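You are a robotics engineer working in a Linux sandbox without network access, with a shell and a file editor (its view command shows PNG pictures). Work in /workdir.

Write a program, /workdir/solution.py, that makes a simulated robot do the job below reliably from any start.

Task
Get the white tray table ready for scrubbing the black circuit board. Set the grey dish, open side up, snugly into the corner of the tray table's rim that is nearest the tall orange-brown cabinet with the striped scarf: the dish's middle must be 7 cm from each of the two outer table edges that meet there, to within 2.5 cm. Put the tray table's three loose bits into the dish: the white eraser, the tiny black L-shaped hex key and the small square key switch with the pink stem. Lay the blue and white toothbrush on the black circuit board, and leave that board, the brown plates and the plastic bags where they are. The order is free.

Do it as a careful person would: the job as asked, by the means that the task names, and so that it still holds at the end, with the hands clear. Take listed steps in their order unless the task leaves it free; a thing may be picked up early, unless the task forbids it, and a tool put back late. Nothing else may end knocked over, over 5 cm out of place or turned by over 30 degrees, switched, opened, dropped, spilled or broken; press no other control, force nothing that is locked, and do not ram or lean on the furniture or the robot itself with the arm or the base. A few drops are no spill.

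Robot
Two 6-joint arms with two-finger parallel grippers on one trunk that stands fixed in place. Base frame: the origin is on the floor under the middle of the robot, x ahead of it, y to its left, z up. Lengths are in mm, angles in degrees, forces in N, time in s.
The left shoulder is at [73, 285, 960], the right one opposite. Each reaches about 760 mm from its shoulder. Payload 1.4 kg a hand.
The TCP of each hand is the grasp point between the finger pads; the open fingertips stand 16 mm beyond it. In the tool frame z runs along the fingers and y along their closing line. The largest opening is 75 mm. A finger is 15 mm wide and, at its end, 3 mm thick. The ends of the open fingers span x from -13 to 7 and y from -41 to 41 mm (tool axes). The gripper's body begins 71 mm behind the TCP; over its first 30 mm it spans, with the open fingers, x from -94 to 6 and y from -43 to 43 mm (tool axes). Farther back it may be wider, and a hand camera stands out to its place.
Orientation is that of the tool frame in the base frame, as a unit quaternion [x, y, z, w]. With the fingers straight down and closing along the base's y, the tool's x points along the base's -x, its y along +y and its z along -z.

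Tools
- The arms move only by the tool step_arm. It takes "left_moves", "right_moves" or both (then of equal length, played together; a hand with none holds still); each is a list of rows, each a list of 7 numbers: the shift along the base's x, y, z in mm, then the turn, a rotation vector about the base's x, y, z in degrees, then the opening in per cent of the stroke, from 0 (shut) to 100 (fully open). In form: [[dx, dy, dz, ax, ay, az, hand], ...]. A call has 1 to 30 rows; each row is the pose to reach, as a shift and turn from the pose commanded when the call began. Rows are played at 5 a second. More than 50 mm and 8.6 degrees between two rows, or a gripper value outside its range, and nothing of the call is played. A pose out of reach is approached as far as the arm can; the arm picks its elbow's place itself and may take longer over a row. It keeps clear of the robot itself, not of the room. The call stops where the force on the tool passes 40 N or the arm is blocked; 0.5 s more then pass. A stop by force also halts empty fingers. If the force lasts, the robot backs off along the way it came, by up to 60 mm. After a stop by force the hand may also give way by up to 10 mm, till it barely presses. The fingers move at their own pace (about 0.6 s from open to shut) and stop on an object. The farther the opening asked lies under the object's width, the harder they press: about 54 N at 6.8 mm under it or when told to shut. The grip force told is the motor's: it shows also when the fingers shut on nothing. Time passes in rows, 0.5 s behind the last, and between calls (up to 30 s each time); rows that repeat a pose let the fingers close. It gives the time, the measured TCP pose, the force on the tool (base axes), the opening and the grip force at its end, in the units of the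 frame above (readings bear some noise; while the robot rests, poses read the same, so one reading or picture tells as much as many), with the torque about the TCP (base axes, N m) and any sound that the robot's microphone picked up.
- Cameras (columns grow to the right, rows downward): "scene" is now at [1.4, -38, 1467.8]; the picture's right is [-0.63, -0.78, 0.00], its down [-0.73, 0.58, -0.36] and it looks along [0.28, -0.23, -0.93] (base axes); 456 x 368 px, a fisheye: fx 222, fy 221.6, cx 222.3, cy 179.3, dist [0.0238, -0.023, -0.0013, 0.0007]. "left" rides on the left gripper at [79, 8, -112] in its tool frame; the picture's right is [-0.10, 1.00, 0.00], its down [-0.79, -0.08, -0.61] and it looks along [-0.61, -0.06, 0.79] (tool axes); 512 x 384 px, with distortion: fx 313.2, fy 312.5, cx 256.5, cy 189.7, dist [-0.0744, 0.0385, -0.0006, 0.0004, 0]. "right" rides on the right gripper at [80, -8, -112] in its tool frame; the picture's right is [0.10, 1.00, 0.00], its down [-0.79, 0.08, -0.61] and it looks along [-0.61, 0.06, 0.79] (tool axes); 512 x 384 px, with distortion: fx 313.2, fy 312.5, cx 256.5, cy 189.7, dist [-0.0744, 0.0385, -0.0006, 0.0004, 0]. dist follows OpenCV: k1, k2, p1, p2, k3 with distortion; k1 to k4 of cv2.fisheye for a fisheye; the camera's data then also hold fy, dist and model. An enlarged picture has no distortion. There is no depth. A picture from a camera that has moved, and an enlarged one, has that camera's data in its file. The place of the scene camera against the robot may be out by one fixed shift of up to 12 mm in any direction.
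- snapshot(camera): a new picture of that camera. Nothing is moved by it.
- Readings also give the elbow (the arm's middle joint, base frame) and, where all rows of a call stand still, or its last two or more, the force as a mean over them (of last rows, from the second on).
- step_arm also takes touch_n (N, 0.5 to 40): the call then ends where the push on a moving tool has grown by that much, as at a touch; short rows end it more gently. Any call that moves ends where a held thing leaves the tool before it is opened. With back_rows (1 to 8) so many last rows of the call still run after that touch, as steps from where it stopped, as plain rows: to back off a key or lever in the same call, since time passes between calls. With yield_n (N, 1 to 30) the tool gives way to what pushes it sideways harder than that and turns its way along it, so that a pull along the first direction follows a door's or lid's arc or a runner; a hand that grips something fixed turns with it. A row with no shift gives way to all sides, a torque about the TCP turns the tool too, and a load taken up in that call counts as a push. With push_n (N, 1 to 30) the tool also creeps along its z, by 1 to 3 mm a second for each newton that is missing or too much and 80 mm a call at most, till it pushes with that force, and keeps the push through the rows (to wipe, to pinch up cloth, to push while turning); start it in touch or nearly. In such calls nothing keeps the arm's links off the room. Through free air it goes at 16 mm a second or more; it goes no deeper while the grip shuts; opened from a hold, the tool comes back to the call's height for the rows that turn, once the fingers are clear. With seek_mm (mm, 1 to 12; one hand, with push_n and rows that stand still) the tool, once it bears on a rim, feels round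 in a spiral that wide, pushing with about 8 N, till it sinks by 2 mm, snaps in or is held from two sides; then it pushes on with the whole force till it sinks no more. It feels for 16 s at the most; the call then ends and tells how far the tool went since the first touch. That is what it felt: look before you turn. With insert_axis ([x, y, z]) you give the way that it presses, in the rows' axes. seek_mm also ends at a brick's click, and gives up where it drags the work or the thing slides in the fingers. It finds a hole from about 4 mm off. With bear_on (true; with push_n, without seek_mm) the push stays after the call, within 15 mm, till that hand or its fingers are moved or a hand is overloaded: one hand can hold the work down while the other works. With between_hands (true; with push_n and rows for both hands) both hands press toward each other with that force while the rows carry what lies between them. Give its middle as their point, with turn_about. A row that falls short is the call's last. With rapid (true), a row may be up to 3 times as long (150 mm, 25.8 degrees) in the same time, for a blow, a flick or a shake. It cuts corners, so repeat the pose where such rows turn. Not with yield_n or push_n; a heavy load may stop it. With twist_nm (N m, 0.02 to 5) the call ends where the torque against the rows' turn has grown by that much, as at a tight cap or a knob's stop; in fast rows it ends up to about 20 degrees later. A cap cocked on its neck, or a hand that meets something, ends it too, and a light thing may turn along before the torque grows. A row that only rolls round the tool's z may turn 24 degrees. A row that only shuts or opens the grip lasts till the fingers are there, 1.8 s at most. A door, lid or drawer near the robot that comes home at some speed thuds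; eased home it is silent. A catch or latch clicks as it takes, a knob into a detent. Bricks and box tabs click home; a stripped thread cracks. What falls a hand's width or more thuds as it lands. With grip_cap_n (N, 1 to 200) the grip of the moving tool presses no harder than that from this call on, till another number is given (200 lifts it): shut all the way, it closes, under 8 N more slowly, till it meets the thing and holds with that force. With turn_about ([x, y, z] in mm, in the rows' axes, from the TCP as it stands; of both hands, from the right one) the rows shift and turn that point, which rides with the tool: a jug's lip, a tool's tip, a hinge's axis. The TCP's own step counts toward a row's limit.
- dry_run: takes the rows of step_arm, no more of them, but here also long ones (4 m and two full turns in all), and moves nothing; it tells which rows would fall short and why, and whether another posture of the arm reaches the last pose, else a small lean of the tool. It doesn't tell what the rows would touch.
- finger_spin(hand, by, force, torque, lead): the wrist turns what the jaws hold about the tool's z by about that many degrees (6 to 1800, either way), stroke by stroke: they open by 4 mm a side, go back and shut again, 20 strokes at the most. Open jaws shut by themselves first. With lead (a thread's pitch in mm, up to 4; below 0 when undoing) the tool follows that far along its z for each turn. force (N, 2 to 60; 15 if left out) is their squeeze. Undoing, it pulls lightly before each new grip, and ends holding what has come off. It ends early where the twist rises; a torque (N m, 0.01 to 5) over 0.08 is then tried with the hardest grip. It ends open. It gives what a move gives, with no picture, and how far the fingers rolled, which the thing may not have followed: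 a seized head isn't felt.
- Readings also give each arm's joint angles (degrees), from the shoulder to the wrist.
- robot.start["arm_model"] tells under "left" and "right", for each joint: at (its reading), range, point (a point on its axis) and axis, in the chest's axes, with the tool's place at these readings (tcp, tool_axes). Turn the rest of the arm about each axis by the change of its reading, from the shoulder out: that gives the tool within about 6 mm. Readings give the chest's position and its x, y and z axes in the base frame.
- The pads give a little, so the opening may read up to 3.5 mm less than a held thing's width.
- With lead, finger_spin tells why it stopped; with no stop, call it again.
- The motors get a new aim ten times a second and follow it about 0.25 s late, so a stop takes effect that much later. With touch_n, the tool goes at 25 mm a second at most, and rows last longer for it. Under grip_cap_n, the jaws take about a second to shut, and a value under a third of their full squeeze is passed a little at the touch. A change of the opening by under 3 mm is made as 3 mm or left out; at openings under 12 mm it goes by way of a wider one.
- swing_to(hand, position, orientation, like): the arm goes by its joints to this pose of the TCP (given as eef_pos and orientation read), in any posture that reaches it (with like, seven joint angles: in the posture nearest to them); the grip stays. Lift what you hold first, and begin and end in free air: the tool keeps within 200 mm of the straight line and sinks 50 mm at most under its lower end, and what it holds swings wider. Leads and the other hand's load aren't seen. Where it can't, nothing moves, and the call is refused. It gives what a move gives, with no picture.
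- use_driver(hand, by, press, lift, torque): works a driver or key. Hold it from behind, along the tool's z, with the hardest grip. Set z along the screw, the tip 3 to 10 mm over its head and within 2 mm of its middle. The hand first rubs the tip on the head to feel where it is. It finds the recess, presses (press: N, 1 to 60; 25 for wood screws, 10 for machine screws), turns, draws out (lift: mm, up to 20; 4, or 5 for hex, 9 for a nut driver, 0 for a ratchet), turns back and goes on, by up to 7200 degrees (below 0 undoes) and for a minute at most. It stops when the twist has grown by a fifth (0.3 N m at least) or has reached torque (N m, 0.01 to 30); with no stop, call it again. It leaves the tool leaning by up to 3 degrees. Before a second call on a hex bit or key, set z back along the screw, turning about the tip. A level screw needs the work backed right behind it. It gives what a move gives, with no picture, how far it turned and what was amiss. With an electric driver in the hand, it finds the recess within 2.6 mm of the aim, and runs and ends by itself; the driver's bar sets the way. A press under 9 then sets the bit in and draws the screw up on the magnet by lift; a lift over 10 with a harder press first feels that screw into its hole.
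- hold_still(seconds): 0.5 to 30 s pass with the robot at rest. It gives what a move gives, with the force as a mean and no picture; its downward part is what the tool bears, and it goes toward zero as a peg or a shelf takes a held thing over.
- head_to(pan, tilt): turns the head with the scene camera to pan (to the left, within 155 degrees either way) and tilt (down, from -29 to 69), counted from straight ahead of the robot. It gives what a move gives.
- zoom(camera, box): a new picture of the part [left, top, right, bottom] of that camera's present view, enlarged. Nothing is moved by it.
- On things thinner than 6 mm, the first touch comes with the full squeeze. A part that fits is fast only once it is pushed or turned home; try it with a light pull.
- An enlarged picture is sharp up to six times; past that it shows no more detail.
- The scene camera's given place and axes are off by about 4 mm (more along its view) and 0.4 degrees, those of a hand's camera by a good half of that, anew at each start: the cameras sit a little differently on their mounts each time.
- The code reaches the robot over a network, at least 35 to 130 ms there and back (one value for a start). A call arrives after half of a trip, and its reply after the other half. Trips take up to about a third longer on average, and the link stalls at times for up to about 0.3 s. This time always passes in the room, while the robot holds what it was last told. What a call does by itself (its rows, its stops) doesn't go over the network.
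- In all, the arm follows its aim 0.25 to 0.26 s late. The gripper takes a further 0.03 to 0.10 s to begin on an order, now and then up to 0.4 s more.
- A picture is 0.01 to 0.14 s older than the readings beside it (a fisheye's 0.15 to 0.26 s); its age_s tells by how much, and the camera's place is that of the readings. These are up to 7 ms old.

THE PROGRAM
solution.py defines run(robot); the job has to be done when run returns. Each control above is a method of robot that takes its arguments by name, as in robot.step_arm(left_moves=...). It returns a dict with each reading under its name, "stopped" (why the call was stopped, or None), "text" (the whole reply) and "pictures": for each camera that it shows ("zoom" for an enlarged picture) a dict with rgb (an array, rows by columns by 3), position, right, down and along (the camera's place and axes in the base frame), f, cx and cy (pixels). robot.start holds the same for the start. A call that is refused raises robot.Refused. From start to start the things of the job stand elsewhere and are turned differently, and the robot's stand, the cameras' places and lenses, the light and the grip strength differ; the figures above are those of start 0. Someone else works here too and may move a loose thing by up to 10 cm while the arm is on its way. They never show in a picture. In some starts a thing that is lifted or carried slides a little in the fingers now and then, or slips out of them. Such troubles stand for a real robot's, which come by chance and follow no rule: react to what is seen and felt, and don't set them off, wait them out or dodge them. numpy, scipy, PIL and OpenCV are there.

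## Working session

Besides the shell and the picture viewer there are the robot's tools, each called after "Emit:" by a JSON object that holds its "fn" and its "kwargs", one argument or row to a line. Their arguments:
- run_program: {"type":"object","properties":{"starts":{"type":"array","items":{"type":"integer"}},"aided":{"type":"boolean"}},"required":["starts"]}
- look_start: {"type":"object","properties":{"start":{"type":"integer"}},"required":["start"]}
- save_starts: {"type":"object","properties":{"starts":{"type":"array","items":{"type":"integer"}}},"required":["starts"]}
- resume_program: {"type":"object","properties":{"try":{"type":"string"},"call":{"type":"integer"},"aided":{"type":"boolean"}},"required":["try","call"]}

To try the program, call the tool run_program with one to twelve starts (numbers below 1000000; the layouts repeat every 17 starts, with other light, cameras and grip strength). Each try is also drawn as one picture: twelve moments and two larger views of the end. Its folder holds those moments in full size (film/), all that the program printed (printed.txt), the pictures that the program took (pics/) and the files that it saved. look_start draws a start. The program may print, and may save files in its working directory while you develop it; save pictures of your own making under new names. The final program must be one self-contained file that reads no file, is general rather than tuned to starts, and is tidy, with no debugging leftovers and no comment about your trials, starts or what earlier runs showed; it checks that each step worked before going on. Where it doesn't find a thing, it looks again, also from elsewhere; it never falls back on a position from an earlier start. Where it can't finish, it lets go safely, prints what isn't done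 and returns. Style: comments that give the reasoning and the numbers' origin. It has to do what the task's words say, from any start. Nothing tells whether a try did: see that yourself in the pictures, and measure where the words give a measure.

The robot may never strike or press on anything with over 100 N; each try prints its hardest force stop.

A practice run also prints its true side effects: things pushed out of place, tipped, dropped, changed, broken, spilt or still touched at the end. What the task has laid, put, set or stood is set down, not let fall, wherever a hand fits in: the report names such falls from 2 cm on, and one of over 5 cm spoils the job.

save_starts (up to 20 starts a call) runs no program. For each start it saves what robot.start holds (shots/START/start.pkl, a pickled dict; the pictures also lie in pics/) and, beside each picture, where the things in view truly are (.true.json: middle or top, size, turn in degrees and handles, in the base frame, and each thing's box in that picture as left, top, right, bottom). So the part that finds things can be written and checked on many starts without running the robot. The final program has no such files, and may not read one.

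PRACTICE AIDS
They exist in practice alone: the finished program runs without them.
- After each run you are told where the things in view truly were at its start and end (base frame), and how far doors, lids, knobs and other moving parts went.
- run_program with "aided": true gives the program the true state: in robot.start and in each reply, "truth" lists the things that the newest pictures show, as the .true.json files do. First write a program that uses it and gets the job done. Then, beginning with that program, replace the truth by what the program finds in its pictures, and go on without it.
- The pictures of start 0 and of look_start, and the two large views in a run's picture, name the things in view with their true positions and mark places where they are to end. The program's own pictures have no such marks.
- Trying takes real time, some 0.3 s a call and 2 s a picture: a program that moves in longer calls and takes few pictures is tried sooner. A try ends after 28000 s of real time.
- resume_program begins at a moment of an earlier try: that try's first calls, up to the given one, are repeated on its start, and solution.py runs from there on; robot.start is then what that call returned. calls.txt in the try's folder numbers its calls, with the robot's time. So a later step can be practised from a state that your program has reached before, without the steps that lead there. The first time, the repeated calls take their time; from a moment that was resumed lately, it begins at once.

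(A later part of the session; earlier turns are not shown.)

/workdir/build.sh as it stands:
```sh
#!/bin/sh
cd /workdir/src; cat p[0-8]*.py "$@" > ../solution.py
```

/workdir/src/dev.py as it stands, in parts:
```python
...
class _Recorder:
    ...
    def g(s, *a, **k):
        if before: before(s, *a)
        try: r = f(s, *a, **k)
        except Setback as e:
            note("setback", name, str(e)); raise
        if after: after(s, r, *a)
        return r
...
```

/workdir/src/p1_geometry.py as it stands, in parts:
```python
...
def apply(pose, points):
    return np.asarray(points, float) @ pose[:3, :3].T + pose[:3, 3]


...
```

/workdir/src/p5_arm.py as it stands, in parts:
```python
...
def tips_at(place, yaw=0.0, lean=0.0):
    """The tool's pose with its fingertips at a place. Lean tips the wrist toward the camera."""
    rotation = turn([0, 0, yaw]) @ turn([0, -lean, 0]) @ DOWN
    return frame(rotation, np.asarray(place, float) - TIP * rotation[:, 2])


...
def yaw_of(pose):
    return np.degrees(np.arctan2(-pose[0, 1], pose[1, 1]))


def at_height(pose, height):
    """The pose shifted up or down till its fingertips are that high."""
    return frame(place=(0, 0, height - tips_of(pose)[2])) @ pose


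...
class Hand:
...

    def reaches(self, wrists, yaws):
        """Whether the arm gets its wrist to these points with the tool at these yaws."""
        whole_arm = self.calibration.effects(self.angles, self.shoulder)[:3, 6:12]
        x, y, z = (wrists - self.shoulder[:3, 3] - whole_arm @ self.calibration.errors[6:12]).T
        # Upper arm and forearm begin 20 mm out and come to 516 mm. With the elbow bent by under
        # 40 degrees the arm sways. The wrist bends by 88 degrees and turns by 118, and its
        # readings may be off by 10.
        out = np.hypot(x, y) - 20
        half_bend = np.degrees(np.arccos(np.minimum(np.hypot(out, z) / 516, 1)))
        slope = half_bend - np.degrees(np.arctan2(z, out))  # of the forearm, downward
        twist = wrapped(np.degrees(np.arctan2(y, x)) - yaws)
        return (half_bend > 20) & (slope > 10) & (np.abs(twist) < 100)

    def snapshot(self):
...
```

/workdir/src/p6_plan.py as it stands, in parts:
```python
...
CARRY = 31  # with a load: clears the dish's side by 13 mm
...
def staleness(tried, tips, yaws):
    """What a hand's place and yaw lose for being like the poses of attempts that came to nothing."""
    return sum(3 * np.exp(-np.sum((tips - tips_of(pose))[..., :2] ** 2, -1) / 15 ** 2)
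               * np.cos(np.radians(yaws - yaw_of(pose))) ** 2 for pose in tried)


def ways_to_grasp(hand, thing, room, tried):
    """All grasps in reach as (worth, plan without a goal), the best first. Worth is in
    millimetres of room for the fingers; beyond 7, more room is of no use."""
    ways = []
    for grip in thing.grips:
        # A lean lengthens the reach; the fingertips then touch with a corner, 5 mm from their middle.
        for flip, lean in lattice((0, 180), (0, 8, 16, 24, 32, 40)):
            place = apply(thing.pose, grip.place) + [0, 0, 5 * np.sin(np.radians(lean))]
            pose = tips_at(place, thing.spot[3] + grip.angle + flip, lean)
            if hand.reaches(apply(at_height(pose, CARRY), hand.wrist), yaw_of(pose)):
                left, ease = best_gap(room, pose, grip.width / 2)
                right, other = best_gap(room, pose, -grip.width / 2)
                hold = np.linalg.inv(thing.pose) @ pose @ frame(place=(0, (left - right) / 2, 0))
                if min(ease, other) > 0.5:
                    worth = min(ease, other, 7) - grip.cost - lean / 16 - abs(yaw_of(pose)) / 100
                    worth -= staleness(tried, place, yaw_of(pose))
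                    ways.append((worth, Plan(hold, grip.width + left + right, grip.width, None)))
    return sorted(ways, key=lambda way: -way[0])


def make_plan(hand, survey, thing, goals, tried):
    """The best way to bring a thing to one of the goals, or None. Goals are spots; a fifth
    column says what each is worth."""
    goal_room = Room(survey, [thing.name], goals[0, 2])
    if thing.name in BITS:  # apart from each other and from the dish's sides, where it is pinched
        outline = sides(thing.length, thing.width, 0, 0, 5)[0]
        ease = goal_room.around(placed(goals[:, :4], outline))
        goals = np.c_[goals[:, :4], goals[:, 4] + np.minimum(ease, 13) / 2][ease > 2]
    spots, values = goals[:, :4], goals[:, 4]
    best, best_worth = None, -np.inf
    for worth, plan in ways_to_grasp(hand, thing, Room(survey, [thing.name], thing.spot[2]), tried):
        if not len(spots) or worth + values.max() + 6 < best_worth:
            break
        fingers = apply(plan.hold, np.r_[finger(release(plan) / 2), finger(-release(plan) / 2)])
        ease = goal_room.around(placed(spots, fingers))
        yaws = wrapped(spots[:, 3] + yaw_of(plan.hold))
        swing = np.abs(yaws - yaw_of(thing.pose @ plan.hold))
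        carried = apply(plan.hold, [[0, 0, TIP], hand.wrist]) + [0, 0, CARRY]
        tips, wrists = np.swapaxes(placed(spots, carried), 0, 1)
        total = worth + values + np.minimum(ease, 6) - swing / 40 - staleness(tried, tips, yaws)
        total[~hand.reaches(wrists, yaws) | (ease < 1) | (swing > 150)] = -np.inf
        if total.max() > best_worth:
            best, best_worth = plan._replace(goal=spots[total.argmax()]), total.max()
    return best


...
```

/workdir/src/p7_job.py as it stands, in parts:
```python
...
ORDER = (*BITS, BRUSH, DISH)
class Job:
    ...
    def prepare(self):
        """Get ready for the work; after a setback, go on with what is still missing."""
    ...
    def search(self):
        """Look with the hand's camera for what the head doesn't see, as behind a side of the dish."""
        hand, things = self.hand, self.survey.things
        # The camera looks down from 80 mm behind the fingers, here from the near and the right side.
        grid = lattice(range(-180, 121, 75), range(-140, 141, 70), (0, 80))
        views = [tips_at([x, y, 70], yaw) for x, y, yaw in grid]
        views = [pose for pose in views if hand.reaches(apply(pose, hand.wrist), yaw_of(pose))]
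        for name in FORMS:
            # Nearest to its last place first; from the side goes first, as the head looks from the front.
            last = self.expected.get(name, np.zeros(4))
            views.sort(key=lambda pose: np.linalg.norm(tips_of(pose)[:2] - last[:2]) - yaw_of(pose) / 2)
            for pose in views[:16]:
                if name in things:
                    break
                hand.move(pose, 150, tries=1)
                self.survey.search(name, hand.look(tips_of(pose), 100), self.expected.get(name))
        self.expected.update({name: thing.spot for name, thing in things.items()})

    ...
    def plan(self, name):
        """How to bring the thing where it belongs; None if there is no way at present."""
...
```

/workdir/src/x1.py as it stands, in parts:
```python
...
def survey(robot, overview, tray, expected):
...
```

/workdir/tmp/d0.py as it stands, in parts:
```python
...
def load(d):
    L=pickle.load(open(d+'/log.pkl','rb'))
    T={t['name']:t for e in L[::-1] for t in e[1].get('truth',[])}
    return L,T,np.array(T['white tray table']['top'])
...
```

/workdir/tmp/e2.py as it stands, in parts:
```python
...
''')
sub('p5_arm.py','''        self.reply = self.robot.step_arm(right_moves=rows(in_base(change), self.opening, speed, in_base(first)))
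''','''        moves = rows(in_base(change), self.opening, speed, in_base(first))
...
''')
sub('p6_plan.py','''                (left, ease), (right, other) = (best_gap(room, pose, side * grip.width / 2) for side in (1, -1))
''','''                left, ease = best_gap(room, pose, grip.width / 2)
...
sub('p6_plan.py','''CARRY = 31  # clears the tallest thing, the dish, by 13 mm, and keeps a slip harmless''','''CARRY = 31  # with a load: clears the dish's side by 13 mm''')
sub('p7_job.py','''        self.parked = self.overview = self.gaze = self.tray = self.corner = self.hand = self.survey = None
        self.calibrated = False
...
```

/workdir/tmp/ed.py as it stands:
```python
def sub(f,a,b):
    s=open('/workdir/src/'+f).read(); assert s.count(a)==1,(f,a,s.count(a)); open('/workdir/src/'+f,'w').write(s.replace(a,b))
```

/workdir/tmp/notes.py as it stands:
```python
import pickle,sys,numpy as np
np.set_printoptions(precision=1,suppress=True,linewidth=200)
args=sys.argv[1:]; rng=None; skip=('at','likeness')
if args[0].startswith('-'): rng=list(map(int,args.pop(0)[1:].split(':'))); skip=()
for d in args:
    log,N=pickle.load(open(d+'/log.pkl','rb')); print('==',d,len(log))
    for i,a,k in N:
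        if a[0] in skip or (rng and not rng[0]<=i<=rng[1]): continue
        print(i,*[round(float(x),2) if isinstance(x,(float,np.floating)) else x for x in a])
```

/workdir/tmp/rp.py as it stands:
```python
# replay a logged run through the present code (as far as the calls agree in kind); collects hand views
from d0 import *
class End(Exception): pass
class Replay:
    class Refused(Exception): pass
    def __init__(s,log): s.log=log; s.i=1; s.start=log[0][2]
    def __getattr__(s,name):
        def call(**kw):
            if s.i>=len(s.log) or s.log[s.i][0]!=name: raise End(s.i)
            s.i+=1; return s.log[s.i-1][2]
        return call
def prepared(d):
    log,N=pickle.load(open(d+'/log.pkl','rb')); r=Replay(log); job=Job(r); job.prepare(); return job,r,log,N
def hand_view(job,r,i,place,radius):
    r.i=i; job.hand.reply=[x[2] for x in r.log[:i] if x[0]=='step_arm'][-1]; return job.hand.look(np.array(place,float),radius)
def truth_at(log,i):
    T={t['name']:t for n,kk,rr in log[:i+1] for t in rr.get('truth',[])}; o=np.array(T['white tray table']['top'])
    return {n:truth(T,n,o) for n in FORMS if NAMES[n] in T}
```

Emit:
{"fn": "run_program", "kwargs": {
  "starts": [514,531,542,529,617]
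}}

```text
start 514: the program ran to its end; ended at 289 s after 179 calls; force stops 0; side effects: none; picture: runs/017_start514/film.png
truly, at the start (base frame, mm): grey test dish middle [515.0, -301.0, 749.0], turned -3.0 degrees; white tray table top [600.0, -200.0, 740.0], turned 180.0 degrees; white eraser middle [452.0, -220.0, 746.0], turned 82.0 degrees; test dish top [515.0, -301.0, 744.0], turned -3.0 degrees; pink stem key switch middle [621.0, -298.0, 747.0], turned -136.0 degrees; flux brush middle [490.0, -170.0, 748.0], turned 180.0 degrees; black circuit board middle [518.0, -87.0, 747.0], turned 180.0 degrees; kitchen scale middle [380.0, 180.0, 749.0], turned 180.0 degrees; brown stepped plate middle [516.0, -86.0, 744.0], turned 180.0 degrees; brown stepped plate middle [516.0, -86.0, 741.0], turned 180.0 degrees; striped scarf middle [171.0, -506.0, 776.0]; flat pin box middle [418.0, -456.0, 703.0], turned 160.0 degrees; small white carton middle [522.0, -456.0, 711.0], turned -178.0 degrees; black probe middle [576.0, 193.0, 745.0], turned -90.0 degrees; audio jack middle [657.0, -43.0, 743.0], turned 173.0 degrees; narrow red and cream diode strip middle [655.0, -84.0, 742.0], turned 93.0 degrees
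truly, at the end (base frame, mm): grey test dish middle [416.0, -336.0, 749.0], turned 0.0 degrees; white tray table top [600.0, -200.0, 740.0], turned 180.0 degrees; white eraser middle [397.0, -348.0, 750.0], turned 90.0 degrees; test dish top [416.0, -336.0, 744.0], turned 0.0 degrees; small hex key middle [390.0, -312.0, 746.0], turned 66.0 degrees; pink stem key switch middle [454.0, -309.0, 751.0], turned -135.0 degrees; flux brush middle [515.0, -103.0, 756.0], turned -178.0 degrees; black circuit board middle [518.0, -85.0, 747.0], turned 180.0 degrees; kitchen scale middle [380.0, 180.0, 749.0], turned 180.0 degrees; sponge middle [325.0, 400.0, 756.0]; striped scarf middle [171.0, -506.0, 776.0]; flat pin box middle [418.0, -456.0, 703.0], turned 160.0 degrees; black probe middle [576.0, 193.0, 745.0], turned -90.0 degrees; small white carton middle [522.0, -456.0, 711.0], turned -178.0 degrees; black shawl middle [215.0, -538.0, 671.0]; short masking tape middle [456.0, 553.0, 745.0]
All is in its place.

start 531: the program ran to its end; ended at 327 s after 190 calls; force stops 0; side effects: none; picture: runs/017_start531/film.png
truly, at the start (base frame, mm): grey test dish middle [515.0, -301.0, 749.0], turned -3.0 degrees; white tray table top [600.0, -200.0, 740.0], turned -180.0 degrees; white eraser middle [452.0, -220.0, 746.0], turned 82.0 degrees; test dish top [515.0, -301.0, 744.0], turned -3.0 degrees; pink stem key switch middle [621.0, -298.0, 747.0], turned -136.0 degrees; flux brush middle [490.0, -170.0, 748.0], turned -180.0 degrees; black circuit board middle [518.0, -86.0, 747.0], turned 180.0 degrees; striped scarf middle [171.0, -506.0, 776.0]; flat pin box middle [418.0, -456.0, 703.0], turned 160.0 degrees; kitchen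 scale middle [380.0, 180.0, 749.0], turned 180.0 degrees; small white carton middle [522.0, -456.0, 711.0], turned -178.0 degrees; black shawl middle [215.0, -538.0, 671.0]; brown stepped plate middle [516.0, -86.0, 744.0], turned 180.0 degrees; brown stepped plate middle [516.0, -86.0, 741.0], turned 180.0 degrees; kitchen scale tare button middle [325.0, 266.0, 759.0], slid to -0.0 (shut 0.0, open 2.0); coiled black cable middle [590.0, -466.0, 701.0]
truly, at the end (base frame, mm): grey test dish middle [417.0, -335.0, 749.0], turned 0.0 degrees; white tray table top [600.0, -200.0, 740.0], turned -180.0 degrees; white eraser middle [401.0, -348.0, 750.0], turned 90.0 degrees; test dish top [417.0, -335.0, 744.0], turned 0.0 degrees; small hex key middle [388.0, -307.0, 746.0], turned 59.0 degrees; pink stem key switch middle [456.0, -310.0, 751.0], turned -131.0 degrees; flux brush middle [514.0, -97.0, 756.0], turned -178.0 degrees; black circuit board middle [519.0, -86.0, 747.0], turned 180.0 degrees; kitchen scale tare button middle [325.0, 266.0, 759.0], slid to -0.0 (shut 0.0, open 2.0); kitchen scale middle [380.0, 180.0, 749.0], turned 180.0 degrees; sponge middle [325.0, 400.0, 756.0]; striped scarf middle [171.0, -506.0, 776.0]; flat pin box middle [418.0, -456.0, 703.0], turned 160.0 degrees; black probe middle [576.0, 193.0, 745.0], turned -90.0 degrees; small white carton middle [522.0, -456.0, 711.0], turned -178.0 degrees; black shawl middle [215.0, -538.0, 671.0]
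truly, parts that move: kitchen scale tare button slides from 0 (shut) to 2 (open) mm: -0 at the start, -0 to -0 on the way, -0 at the end
All is in its place.

start 542: the program ran to its end; ended at 300 s after 181 calls; force stops 0; side effects: none; picture: runs/017_start542/film.png
truly, at the start (base frame, mm): grey test dish middle [560.0, -270.0, 749.0], turned 180.0 degrees; white tray table top [600.0, -150.0, 740.0], turned 180.0 degrees; white eraser middle [434.0, -169.0, 746.0], turned 145.0 degrees; test dish top [560.0, -270.0, 744.0], turned 180.0 degrees; small hex key middle [498.0, -165.0, 742.0], turned 102.0 degrees; pink stem key switch middle [561.0, -151.0, 747.0], turned -58.0 degrees; flux brush middle [490.0, -120.0, 748.0], turned 180.0 degrees; black circuit board middle [518.0, -37.0, 747.0], turned 180.0 degrees; striped scarf middle [171.0, -456.0, 776.0]; flat pin box middle [418.0, -406.0, 703.0], turned 160.0 degrees; kitchen scale middle [380.0, 230.0, 749.0], turned 180.0 degrees; kitchen scale tare button middle [325.0, 316.0, 759.0], slid to -0.0 (shut 0.0, open 2.0); brown stepped plate middle [516.0, -36.0, 744.0], turned 180.0 degrees; brown stepped plate middle [516.0, -36.0, 741.0], turned 180.0 degrees; small white carton middle [522.0, -406.0, 711.0], turned -178.0 degrees; black shawl middle [215.0, -488.0, 671.0]
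truly, at the end (base frame, mm): grey test dish middle [416.0, -286.0, 749.0], turned 180.0 degrees; white tray table top [600.0, -150.0, 740.0], turned 180.0 degrees; white eraser middle [397.0, -293.0, 750.0], turned 166.0 degrees; test dish top [416.0, -286.0, 744.0], turned 180.0 degrees; small hex key middle [438.0, -305.0, 746.0], turned 77.0 degrees; pink stem key switch middle [449.0, -266.0, 751.0], turned -61.0 degrees; flux brush middle [518.0, -51.0, 756.0], turned -178.0 degrees; black circuit board middle [518.0, -37.0, 747.0], turned 180.0 degrees; kitchen scale tare button middle [325.0, 316.0, 759.0], slid to -0.0 (shut 0.0, open 2.0); kitchen scale middle [380.0, 230.0, 749.0], turned 180.0 degrees; sponge middle [325.0, 450.0, 756.0]; striped scarf middle [171.0, -456.0, 776.0]; flat pin box middle [418.0, -406.0, 703.0], turned 160.0 degrees; black probe middle [576.0, 243.0, 745.0], turned -90.0 degrees; black shawl middle [215.0, -488.0, 671.0]; small white carton middle [522.0, -406.0, 711.0], turned -178.0 degrees
truly, parts that move: kitchen scale tare button slides from 0 (shut) to 2 (open) mm: -0 at the start, -0 to -0 on the way, -0 at the end
All is in its place.

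start 529: the program ran to its end; ended at 282 s after 180 calls; force stops 0; side effects: none; picture: runs/017_start529/film.png
truly, at the start (base frame, mm): grey test dish middle [573.0, -243.0, 749.0], turned -95.0 degrees; white tray table top [600.0, -150.0, 740.0], turned 180.0 degrees; white eraser middle [387.0, -167.0, 746.0], turned -99.0 degrees; test dish top [573.0, -243.0, 744.0], turned -95.0 degrees; small hex key middle [489.0, -178.0, 742.0], turned -148.0 degrees; pink stem key switch middle [437.0, -173.0, 747.0], turned 158.0 degrees; flux brush middle [490.0, -120.0, 748.0], turned 180.0 degrees; black circuit board middle [518.0, -37.0, 747.0], turned 180.0 degrees; brown stepped plate middle [516.0, -36.0, 744.0], turned 180.0 degrees; brown stepped plate middle [516.0, -36.0, 741.0], turned 180.0 degrees; kitchen scale middle [380.0, 230.0, 749.0], turned 180.0 degrees; striped scarf middle [171.0, -456.0, 776.0]; flat pin box middle [418.0, -406.0, 703.0], turned 160.0 degrees; small white carton middle [522.0, -406.0, 711.0], turned -178.0 degrees; narrow red and cream diode strip middle [655.0, -34.0, 742.0], turned 93.0 degrees; black shawl middle [215.0, -488.0, 671.0]
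truly, at the end (base frame, mm): grey test dish middle [406.0, -276.0, 749.0], turned -90.0 degrees; white tray table top [600.0, -150.0, 740.0], turned 180.0 degrees; white eraser middle [409.0, -297.0, 750.0], turned -91.0 degrees; test dish top [406.0, -276.0, 744.0], turned -90.0 degrees; small hex key middle [423.0, -260.0, 746.0], turned -114.0 degrees; pink stem key switch middle [383.0, -245.0, 751.0], turned 166.0 degrees; flux brush middle [522.0, -51.0, 756.0], turned -177.0 degrees; black circuit board middle [519.0, -36.0, 747.0], turned -180.0 degrees; kitchen scale middle [380.0, 230.0, 749.0], turned 180.0 degrees; sponge middle [325.0, 450.0, 756.0]; striped scarf middle [171.0, -456.0, 776.0]; flat pin box middle [418.0, -406.0, 703.0], turned 160.0 degrees; black probe middle [576.0, 243.0, 745.0], turned -90.0 degrees; black shawl middle [215.0, -488.0, 671.0]; small white carton middle [522.0, -406.0, 711.0], turned -178.0 degrees; red probe middle [621.0, 243.0, 745.0], turned -91.0 degrees
All is in its place.

start 617: the program ran to its end; ended at 304 s after 177 calls; force stops 0; side effects: none; picture: runs/017_start617/film.png
truly, at the start (base frame, mm): grey test dish middle [510.0, -270.0, 749.0], turned -180.0 degrees; white tray table top [550.0, -150.0, 740.0], turned -180.0 degrees; white eraser middle [370.0, -196.0, 746.0], turned 89.0 degrees; test dish top [510.0, -270.0, 744.0], turned -180.0 degrees; small hex key middle [424.0, -172.0, 742.0], turned 125.0 degrees; pink stem key switch middle [574.0, -160.0, 747.0], turned 24.0 degrees; flux brush middle [440.0, -120.0, 748.0], turned -180.0 degrees; black circuit board middle [468.0, -36.0, 747.0], turned 180.0 degrees; brown stepped plate middle [466.0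, -36.0, 744.0], turned 180.0 degrees; brown stepped plate middle [466.0, -36.0, 741.0], turned 180.0 degrees; kitchen scale middle [330.0, 230.0, 749.0], turned 180.0 degrees; flat pin box middle [368.0, -406.0, 703.0], turned 160.0 degrees; striped scarf middle [121.0, -456.0, 776.0]; small white carton middle [472.0, -406.0, 711.0], turned -178.0 degrees; kitchen scale tare button middle [275.0, 316.0, 759.0], slid to -0.0 (shut 0.0, open 2.0); audio jack middle [607.0, 7.0, 743.0], turned 173.0 degrees
truly, at the end (base frame, mm): grey test dish middle [366.0, -286.0, 749.0], turned -180.0 degrees; white tray table top [550.0, -150.0, 740.0], turned -180.0 degrees; white eraser middle [357.0, -299.0, 750.0], turned 89.0 degrees; test dish top [366.0, -286.0, 744.0], turned -180.0 degrees; small hex key middle [338.0, -263.0, 746.0], turned 66.0 degrees; pink stem key switch middle [397.0, -270.0, 751.0], turned 28.0 degrees; flux brush middle [469.0, -54.0, 756.0], turned -178.0 degrees; black circuit board middle [468.0, -36.0, 747.0], turned 180.0 degrees; kitchen scale middle [330.0, 230.0, 749.0], turned 180.0 degrees; sponge middle [275.0, 450.0, 756.0]; striped scarf middle [121.0, -456.0, 776.0]; flat pin box middle [368.0, -406.0, 703.0], turned 160.0 degrees; black probe middle [526.0, 243.0, 745.0], turned -90.0 degrees; small white carton middle [472.0, -406.0, 711.0], turned -178.0 degrees; red probe middle [571.0, 243.0, 745.0], turned -91.0 degrees; black shawl middle [165.0, -488.0, 671.0]
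truly, parts that move: kitchen scale tare button slides from 0 (shut) to 2 (open) mm: -0 at the start, -0 to -0 on the way, -0 at the end
All is in its place.
```

```bash
cd /workdir; python - <<'E'
import pickle,glob,numpy as np
np.set_printoptions(precision=0,suppress=True,linewidth=200)
for f in sorted(glob.glob('runs/017*/log.pkl')):
    L=pickle.load(open(f,'rb'))
    A=np.array([e[2]['right_joint angles'] for e in L[0] if e[0]=='step_arm'])[:,[0,1,3,4,5,6]]
    F=np.array([np.linalg.norm(e[2]['right_ft_force']) for e in L[0] if e[0]=='step_arm'])
    print(f[5:-8],len(A),A.min(0),A.max(0),F.max())
E
python tmp/notes.py runs/017_* | grep -v survey | cut -c1-150 | awk '{printf "%s | ", $0} /==/{print ""}' | fold -w 3000
```

```text
017_start514 133 [ -8.  -1.  52.  10.  60. -63.] [ 22.  65. 108.  81.  96.  58.] 10.206370559606388
017_start529 134 [ -8.  -1.  50.  10.  89. -55.] [ 30.  64. 123.  81. 103.  65.] 12.325988804148738
017_start531 140 [ -8.  -1.  52.   9.  59. -78.] [ 23.  65. 106.  81.  95.  57.] 10.448444860360798
017_start542 135 [ -8.  -1.  53.   7.  74. -70.] [ 30.  63. 121.  81. 100.  65.] 10.675204916066013
017_start617 131 [ -8.  -1.  59.  22.  78. -56.] [ 30.  61. 121.  81.  96.  64.] 9.53362470417207
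== runs/017_start514 180 | 
24 plan eraser [-152.5  -16.7    0.7] -7.56 8.0 42 [ -99.5 -113.3    4.   177.7] | 27 again eraser [-1.8 -1.   0.  -0.7] 0.69 False | 36 down 0.61 | 37 shut 20.7 | 47 down -0.95 | 57 plan key switch [ 22.4 -97.2   3.2] 44.1 40.0 35 [-51.1 -80.4   4.   42.7] | 60 again key switch [-1.5 -2.6  0.   0. ] 0.98 False | 70 down -1.4 | 71 shut 14.4 | 82 down -0.19 | 92 plan hex key [ -4.4 -10.9   2. ] -5.0 24.0 22.3 [-105.6  -73.3    4.    -2.3] | 95 again hex key [ 1.7 -0.6  0.   0. ] 0.91 False | 98 down 0.0 | 99 shut 2.4 | 110 down 0.23 | 120 plan toothbrush [-94.7  31.8   1.4] -0.0 16.0 33 [-81.4  99.6   8.  182.2] | 123 again toothbrush [ 0.8 -1.1  0.   0. ] 0.77 False | 132 down 1.09 | 133 shut 12.3 | 142 down 1.0 | 152 plan grey dish [-77.6 -53.1   4.7] -2.32 8.0 22.5 [-185.5 -135.5    0.     0. ] | 155 again grey dish [-0.8 -1.3  0.  -1. ] 0.81 False | 161 down -0.92 | 162 shut 1.8 | 169 down 0.26 | == runs/017_start529 181 | 
24 plan eraser [-214.1  -16.1    1.4] -9.0 16.0 44 [ -23.2 -116.9    4.   174.8] | 27 again eraser [ 0.2 -1.4  0.   0. ] 0.79 False | 34 down 2.31 | 35 shut 20.8 | 46 down 0.27 | 56 plan key switch [-162.4  -22.3    1.4] -22.5 16.0 35 [-43.3 -64.9   4.  429.8] | 59 again key switch [-0.6  0.9  0.  11.4] 0.81 False | 68 down 1.93 | 69 shut 14.4 | 80 down 0.74 | 90 plan hex key [-114.   -23.9    1.4] -29.4 16.0 22.3 [-10.2 -82.8   4.  175.3] | 93 again hex key [-0.3 -2.2  0.  -1.3] 0.92 False | 98 down 0.9 | 99 shut 2.4 | 109 down 0.76 | 119 plan toothbrush [-94.9  30.4   2. ] 0.36 24.0 33 [-77.9  98.9   8.  182.3] | 122 again toothbrush [2.5 0.6 0.  0. ] 0.79 False | 130 down 1.99 | 131 shut 12.4 | 139 down 1.25 | 149 plan grey dish [-19.6 -34.6   5.4] -5.1 16.0 20.5 [-195.5 -125.5    0.    90. ] | 152 again grey dish [-0.8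 -1.8  0.   0. ] 0.93 False | 162 down 0.43 | 163 shut 2.0 | 170 down 2.02 | == runs/017_start531 191 | 
24 plan eraser [-152.9  -16.8    0.7] -8.28 8.0 42 [ -99.7 -113.5    4.   177.2] | 26 again eraser [-1.6  1.1  0.   0. ] 0.73 False | 34 down 0.62 | 35 shut 20.6 | 46 down 0.54 | 56 plan key switch [ 22.  -97.3   3.2] 42.15 40.0 35 [-53.4 -85.7   4.   42.2] | 59 again key switch [ 2.8 -0.2  0.   2.9] 0.99 False | 67 down 1.95 | 68 shut 12.2 | 80 down 2.57 | 90 plan hex key [ -4.8 -11.1   2. ] -4.4 24.0 22.3 [-105.6  -72.1    4.    -2.8] | 93 again hex key [1.6 1.2 0.  0. ] 0.97 False | 97 down 1.66 | 98 shut 2.4 | 108 down 0.96 | 118 plan toothbrush [-94.8  31.1   1.4] -0.0 16.0 33 [-85.7 103.2   8.  182.2] | 121 again toothbrush [1.4 1.3 0.  0.4] 0.82 False | 131 down 1.2 | 132 shut 12.2 | 142 down 1.22 | 152 plan grey dish [-79.6 -52.2   4.7] -2.78 8.0 22.5 [-185.5 -135.5    0.     0. ] | 154 again grey dish [ 2.  -0.5  0.   1.9] 0.79 False | 163 down 0.73 | 164 shut 2.1 | 172 down 0.41 | 185 search hex key False | 187 search hex key False | 189 search hex key (array([-211.5, -102.4,    4. ,  353.8]), 0.75) | == runs/017_start542 182 | 
24 plan eraser [-166.1  -19.6    0. ] 54.72 0.0 44 [ -59.5 -125.1    4.    75.5] | 27 again eraser [-0.6  3.   0.   0. ] 0.84 False | 37 down 0.32 | 38 shut 20.8 | 50 down -0.72 | 60 plan key switch [-36.7  -3.1   2.6] 31.95 32.0 30 [ -9.7 -99.7   4.   30.4] | 63 again key switch [ 1.3  1.7  0.  -6.8] 0.91 False | 71 down 1.27 | 72 shut 14.5 | 83 down 0.88 | 93 plan hex key [-95.3 -13.1   1.4] 38.7 16.0 22.3 [ -14.6 -139.9    4.    15. ] | 96 again hex key [0.5 2.  0.  0.7] 0.97 False | 100 down 0.5 | 101 shut 2.6 | 112 down -0.24 | 122 plan toothbrush [-63.9  28.    2. ] 1.14 24.0 33 [-81.4  98.2   8.  182.2] | 125 again toothbrush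 [ 0.6  1.   0.  -0. ] 0.78 False | 132 down 1.0 | 133 shut 12.5 | 142 down 0.73 | 154 plan grey dish [-39.9 -73.7   5.4] 0.45 16.0 22.5 [-185.5 -135.5    0.     0. ] | 156 again grey dish [ 0.  -1.1  0.  -0.4] 0.91 False | 163 down -0.44 | 164 shut 2.0 | 171 down 1.22 | == runs/017_start617 178 | 
24 plan eraser [-181.2  -44.8    0. ] -0.72 0.0 44 [ -55.2 -134.9    4.     0.4] | 26 again eraser [-1.2  1.6  0.   0.7] 0.79 False | 33 down 0.24 | 34 shut 20.7 | 47 down 1.53 | 57 plan key switch [24.3 -9.6  2. ] 24.3 24.0 35 [ -10.3 -104.5    4.    30.4] | 59 again key switch [1.2 2.6 0.  1. ] 0.99 False | 69 down 2.06 | 70 shut 14.5 | 80 down 1.92 | 90 plan hex key [-121.9  -17.7    0. ] 60.6 0.0 22.3 [-65.4 -95.    4.    0.4] | 93 again hex key [0.1 1.8 0.  0.7] 0.99 False | 97 down 0.64 | 98 shut 2.6 | 110 down 1.4 | 120 plan toothbrush [-95.6  30.5   1.4] -0.0 16.0 33 [-79.7  98.8   8.  182.5] | 122 again toothbrush [0.7 1.8 0.  0. ] 0.79 False | 130 down 0.67 | 131 shut 12.2 | 140 down 0.85 | 150 plan grey dish [-40.5 -73.5   4.7] -0.0 8.0 22.5 [-185.5 -135.5    0.     0. ] | 152 again grey dish [ 1.2 -0.4  0.   0.5] 0.86 False | 159 down 1.24 | 160 shut 2.0 | 167 down 0.13 | 
```

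View /workdir/runs/017_start514/film.png

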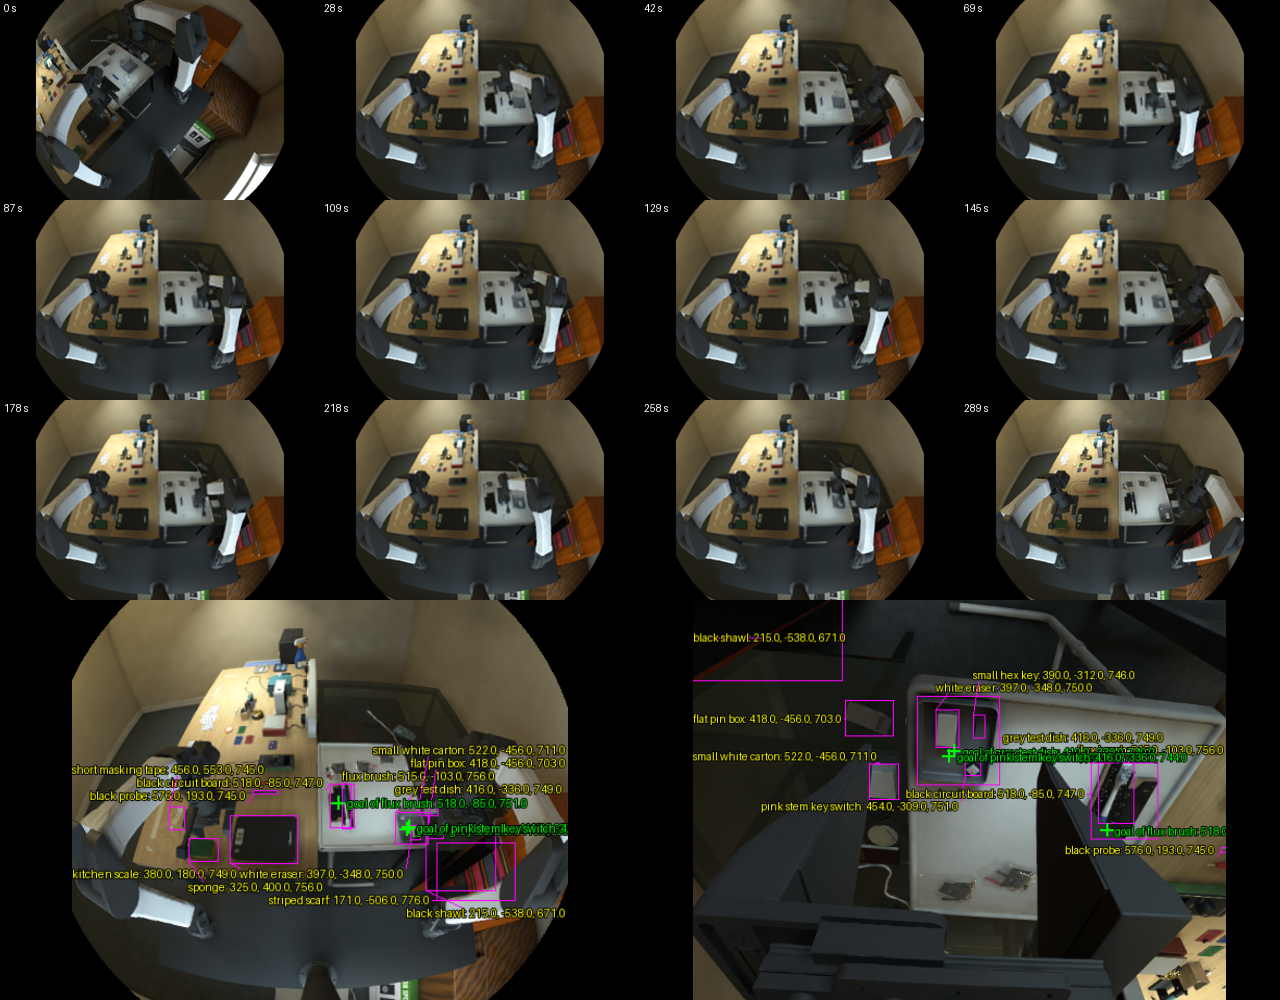

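```bash
cd /workdir/tmp; python - <<'E'
from ed import sub
sub('p5_arm.py','''    def reaches(self, wrists, yaws):
        """Whether the arm gets its wrist to these points with the tool at these yaws."""
''','''    def strain(self, wrists, yaws):
        """How hard it is to get the wrist to these points with the tool at these yaws: 0 where it
        is easy, up to 3 with the arm stretched, and infinite out of reach."""
''')
sub('p5_arm.py','''        # Upper arm and forearm begin 20 mm out and come to 516 mm. With the elbow bent by under
        # 40 degrees the arm sways. The wrist bends by 88 degrees and turns by 118, and its
        # readings may be off by 10.
''','''        # Upper arm and forearm begin 20 mm out and come to 516 mm. With the elbow bent by under
        # 40 degrees the arm begins to sway, and under 28 by more than a grasp allows. The wrist
        # bends by 88 degrees and turns by 118, and its readings may be off by 10.
''')
sub('p5_arm.py','''        return (half_bend > 20) & (slope > 10) & (np.abs(twist) < 100)
''','''        reached = (half_bend > 14) & (slope > 5) & (np.abs(twist) < 100)
        return np.where(reached, np.maximum(20 - half_bend, 10 - slope).clip(0) / 2, np.inf)
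''')
sub('p6_plan.py','''            if hand.reaches(apply(at_height(pose, CARRY), hand.wrist), yaw_of(pose)):
''','''            strain = hand.strain(apply(at_height(pose, CARRY), hand.wrist), yaw_of(pose))
            if np.isfinite(strain):
''')
sub('p6_plan.py','''                    worth -= staleness(tried, place, yaw_of(pose))
''','''                    worth -= strain + staleness(tried, place, yaw_of(pose))
''')
sub('p6_plan.py','''        total[~hand.reaches(wrists, yaws) | (ease < 1) | (swing > 150)] = -np.inf
''','''        total -= np.where((ease < 1) | (swing > 150), np.inf, hand.strain(wrists, yaws))
''')
sub('p7_job.py','''if hand.reaches(apply(pose, hand.wrist), yaw_of(pose))]''','''if hand.strain(apply(pose, hand.wrist), yaw_of(pose)) == 0]''')
E
grep -n reaches ../src/*.py; cat > r4.py <<'E'
from rp import *
np.set_printoptions(precision=1,suppress=True,linewidth=220)
for d in sys.argv[1:]:
    job,r,log,N=prepared(d) if 0 else (None,)*4
    log,N=pickle.load(open(d+'/log.pkl','rb')); r=Replay(log); job=Job(r); job.prepare(); h=job.hand
    print(d)
    for n in ORDER:
        t=job.survey.things[n]; p=job.plan(n)
        pose=t.pose@p.hold
        # how much farther out could it lie
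        far=0
        for dx in range(0,200,5):
            ok=any(np.isfinite(h.strain(apply(at_height(q,CARRY),h.wrist),yaw_of(q))) for g in t.grips for fl in (0,180) for le in (0,24,40) for q in [tips_at(apply(t.pose,g.place)+[dx,0,0],t.spot[3]+g.angle+fl,le)])
            if not ok: break
            far=dx
        print('  ',n,t.spot,'yaw %.0f lean %.0f strain %.1f spare %d'%(yaw_of(pose),np.degrees(np.arccos(min(1,-p.hold[2,2]))),h.strain(apply(at_height(pose,CARRY),h.wrist),yaw_of(pose)),far))
E
python r4.py ../runs/017_*
```

```text
../runs/017_start514
   eraser [-146.7  -18.5    0.   172.4] yaw -8 lean 8 strain 0.0 spare 195
   key switch [ 22.4 -97.1   0.   44.1] yaw 44 lean 40 strain 0.0 spare 30
   hex key [ -6.9  -5.2   0.  355. ] yaw -5 lean 24 strain 0.0 spare 90
   toothbrush [-109.7   31.8    0.   180. ] yaw -0 lean 16 strain 0.0 spare 195
   grey dish [-83.9 -99.    0.   -2.3] yaw -2 lean 8 strain 0.0 spare 195
../runs/017_start529
   eraser [-214.1  -16.1    0.   171. ] yaw -9 lean 16 strain 0.0 spare 195
   key switch [-162.3  -22.1    0.    67.5] yaw -22 lean 8 strain 0.0 spare 195
   hex key [-114.1  -30.2    0.   150.6] yaw -29 lean 8 strain 0.0 spare 180
   toothbrush [-109.9   30.5    0.   180. ] yaw -0 lean 16 strain 0.0 spare 195
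   grey dish [-26.  -91.6   0.   84.9] yaw -5 lean 16 strain 0.0 spare 160
../runs/017_start531
   eraser [-146.8  -18.7    0.   171.7] yaw -8 lean 8 strain 0.0 spare 195
   key switch [ 22.  -97.3   0.   42.3] yaw 42 lean 40 strain 0.0 spare 30
   hex key [ -7.3  -5.4   0.  355.6] yaw -4 lean 24 strain 0.0 spare 90
   toothbrush [-109.5   31.4    0.   180. ] yaw -0 lean 16 strain 0.0 spare 195
   grey dish [-84.  -99.2   0.   -2.8] yaw -3 lean 8 strain 0.0 spare 195
../runs/017_start542
   eraser [-166.   -19.6    0.    54.7] yaw 55 lean 0 strain 0.0 spare 195
   key switch [-38.   -1.    0.   32.9] yaw 33 lean 32 strain 0.0 spare 130
   hex key [-101.2  -10.7    0.    38.7] yaw 39 lean 0 strain 0.0 spare 180
   toothbrush [-109.4   29.9    0.   180. ] yaw -0 lean 16 strain 0.0 spare 195
   grey dish [ -39.2 -119.9    0.     0.5] yaw 1 lean 16 strain 0.0 spare 175
../runs/017_start617
   eraser [-181.2  -44.8    0.    -0.7] yaw -1 lean 0 strain 0.0 spare 195
   key switch [24.3 -9.8  0.  23.4] yaw 23 lean 24 strain 0.0 spare 110
   hex key [-128.1  -17.6    0.    60.6] yaw 61 lean 0 strain 0.0 spare 195
   toothbrush [-110.6   30.5    0.   180. ] yaw -0 lean 16 strain 0.0 spare 195
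   grey dish [ -40.2 -119.8    0.     0.4] yaw 0 lean 8 strain 0.0 spare 195
```

```bash
cd /workdir; ./build.sh; cp -r src src_bak018; python -m pyflakes solution.py 2>&1 | head; awk 'length>110' solution.py; python -c "
import random; random.seed(5)
print([17*random.randrange(100,50000)+L for L in (3,11,12,13,14,15,16,4,6,0,2,9)])"
```

```text
python3.13: No module named pyflakes
[695677, 286291, 828133, 401145, 770947, 826028, 728143, 592216, 34006, 520455, 279159, 724736]
```

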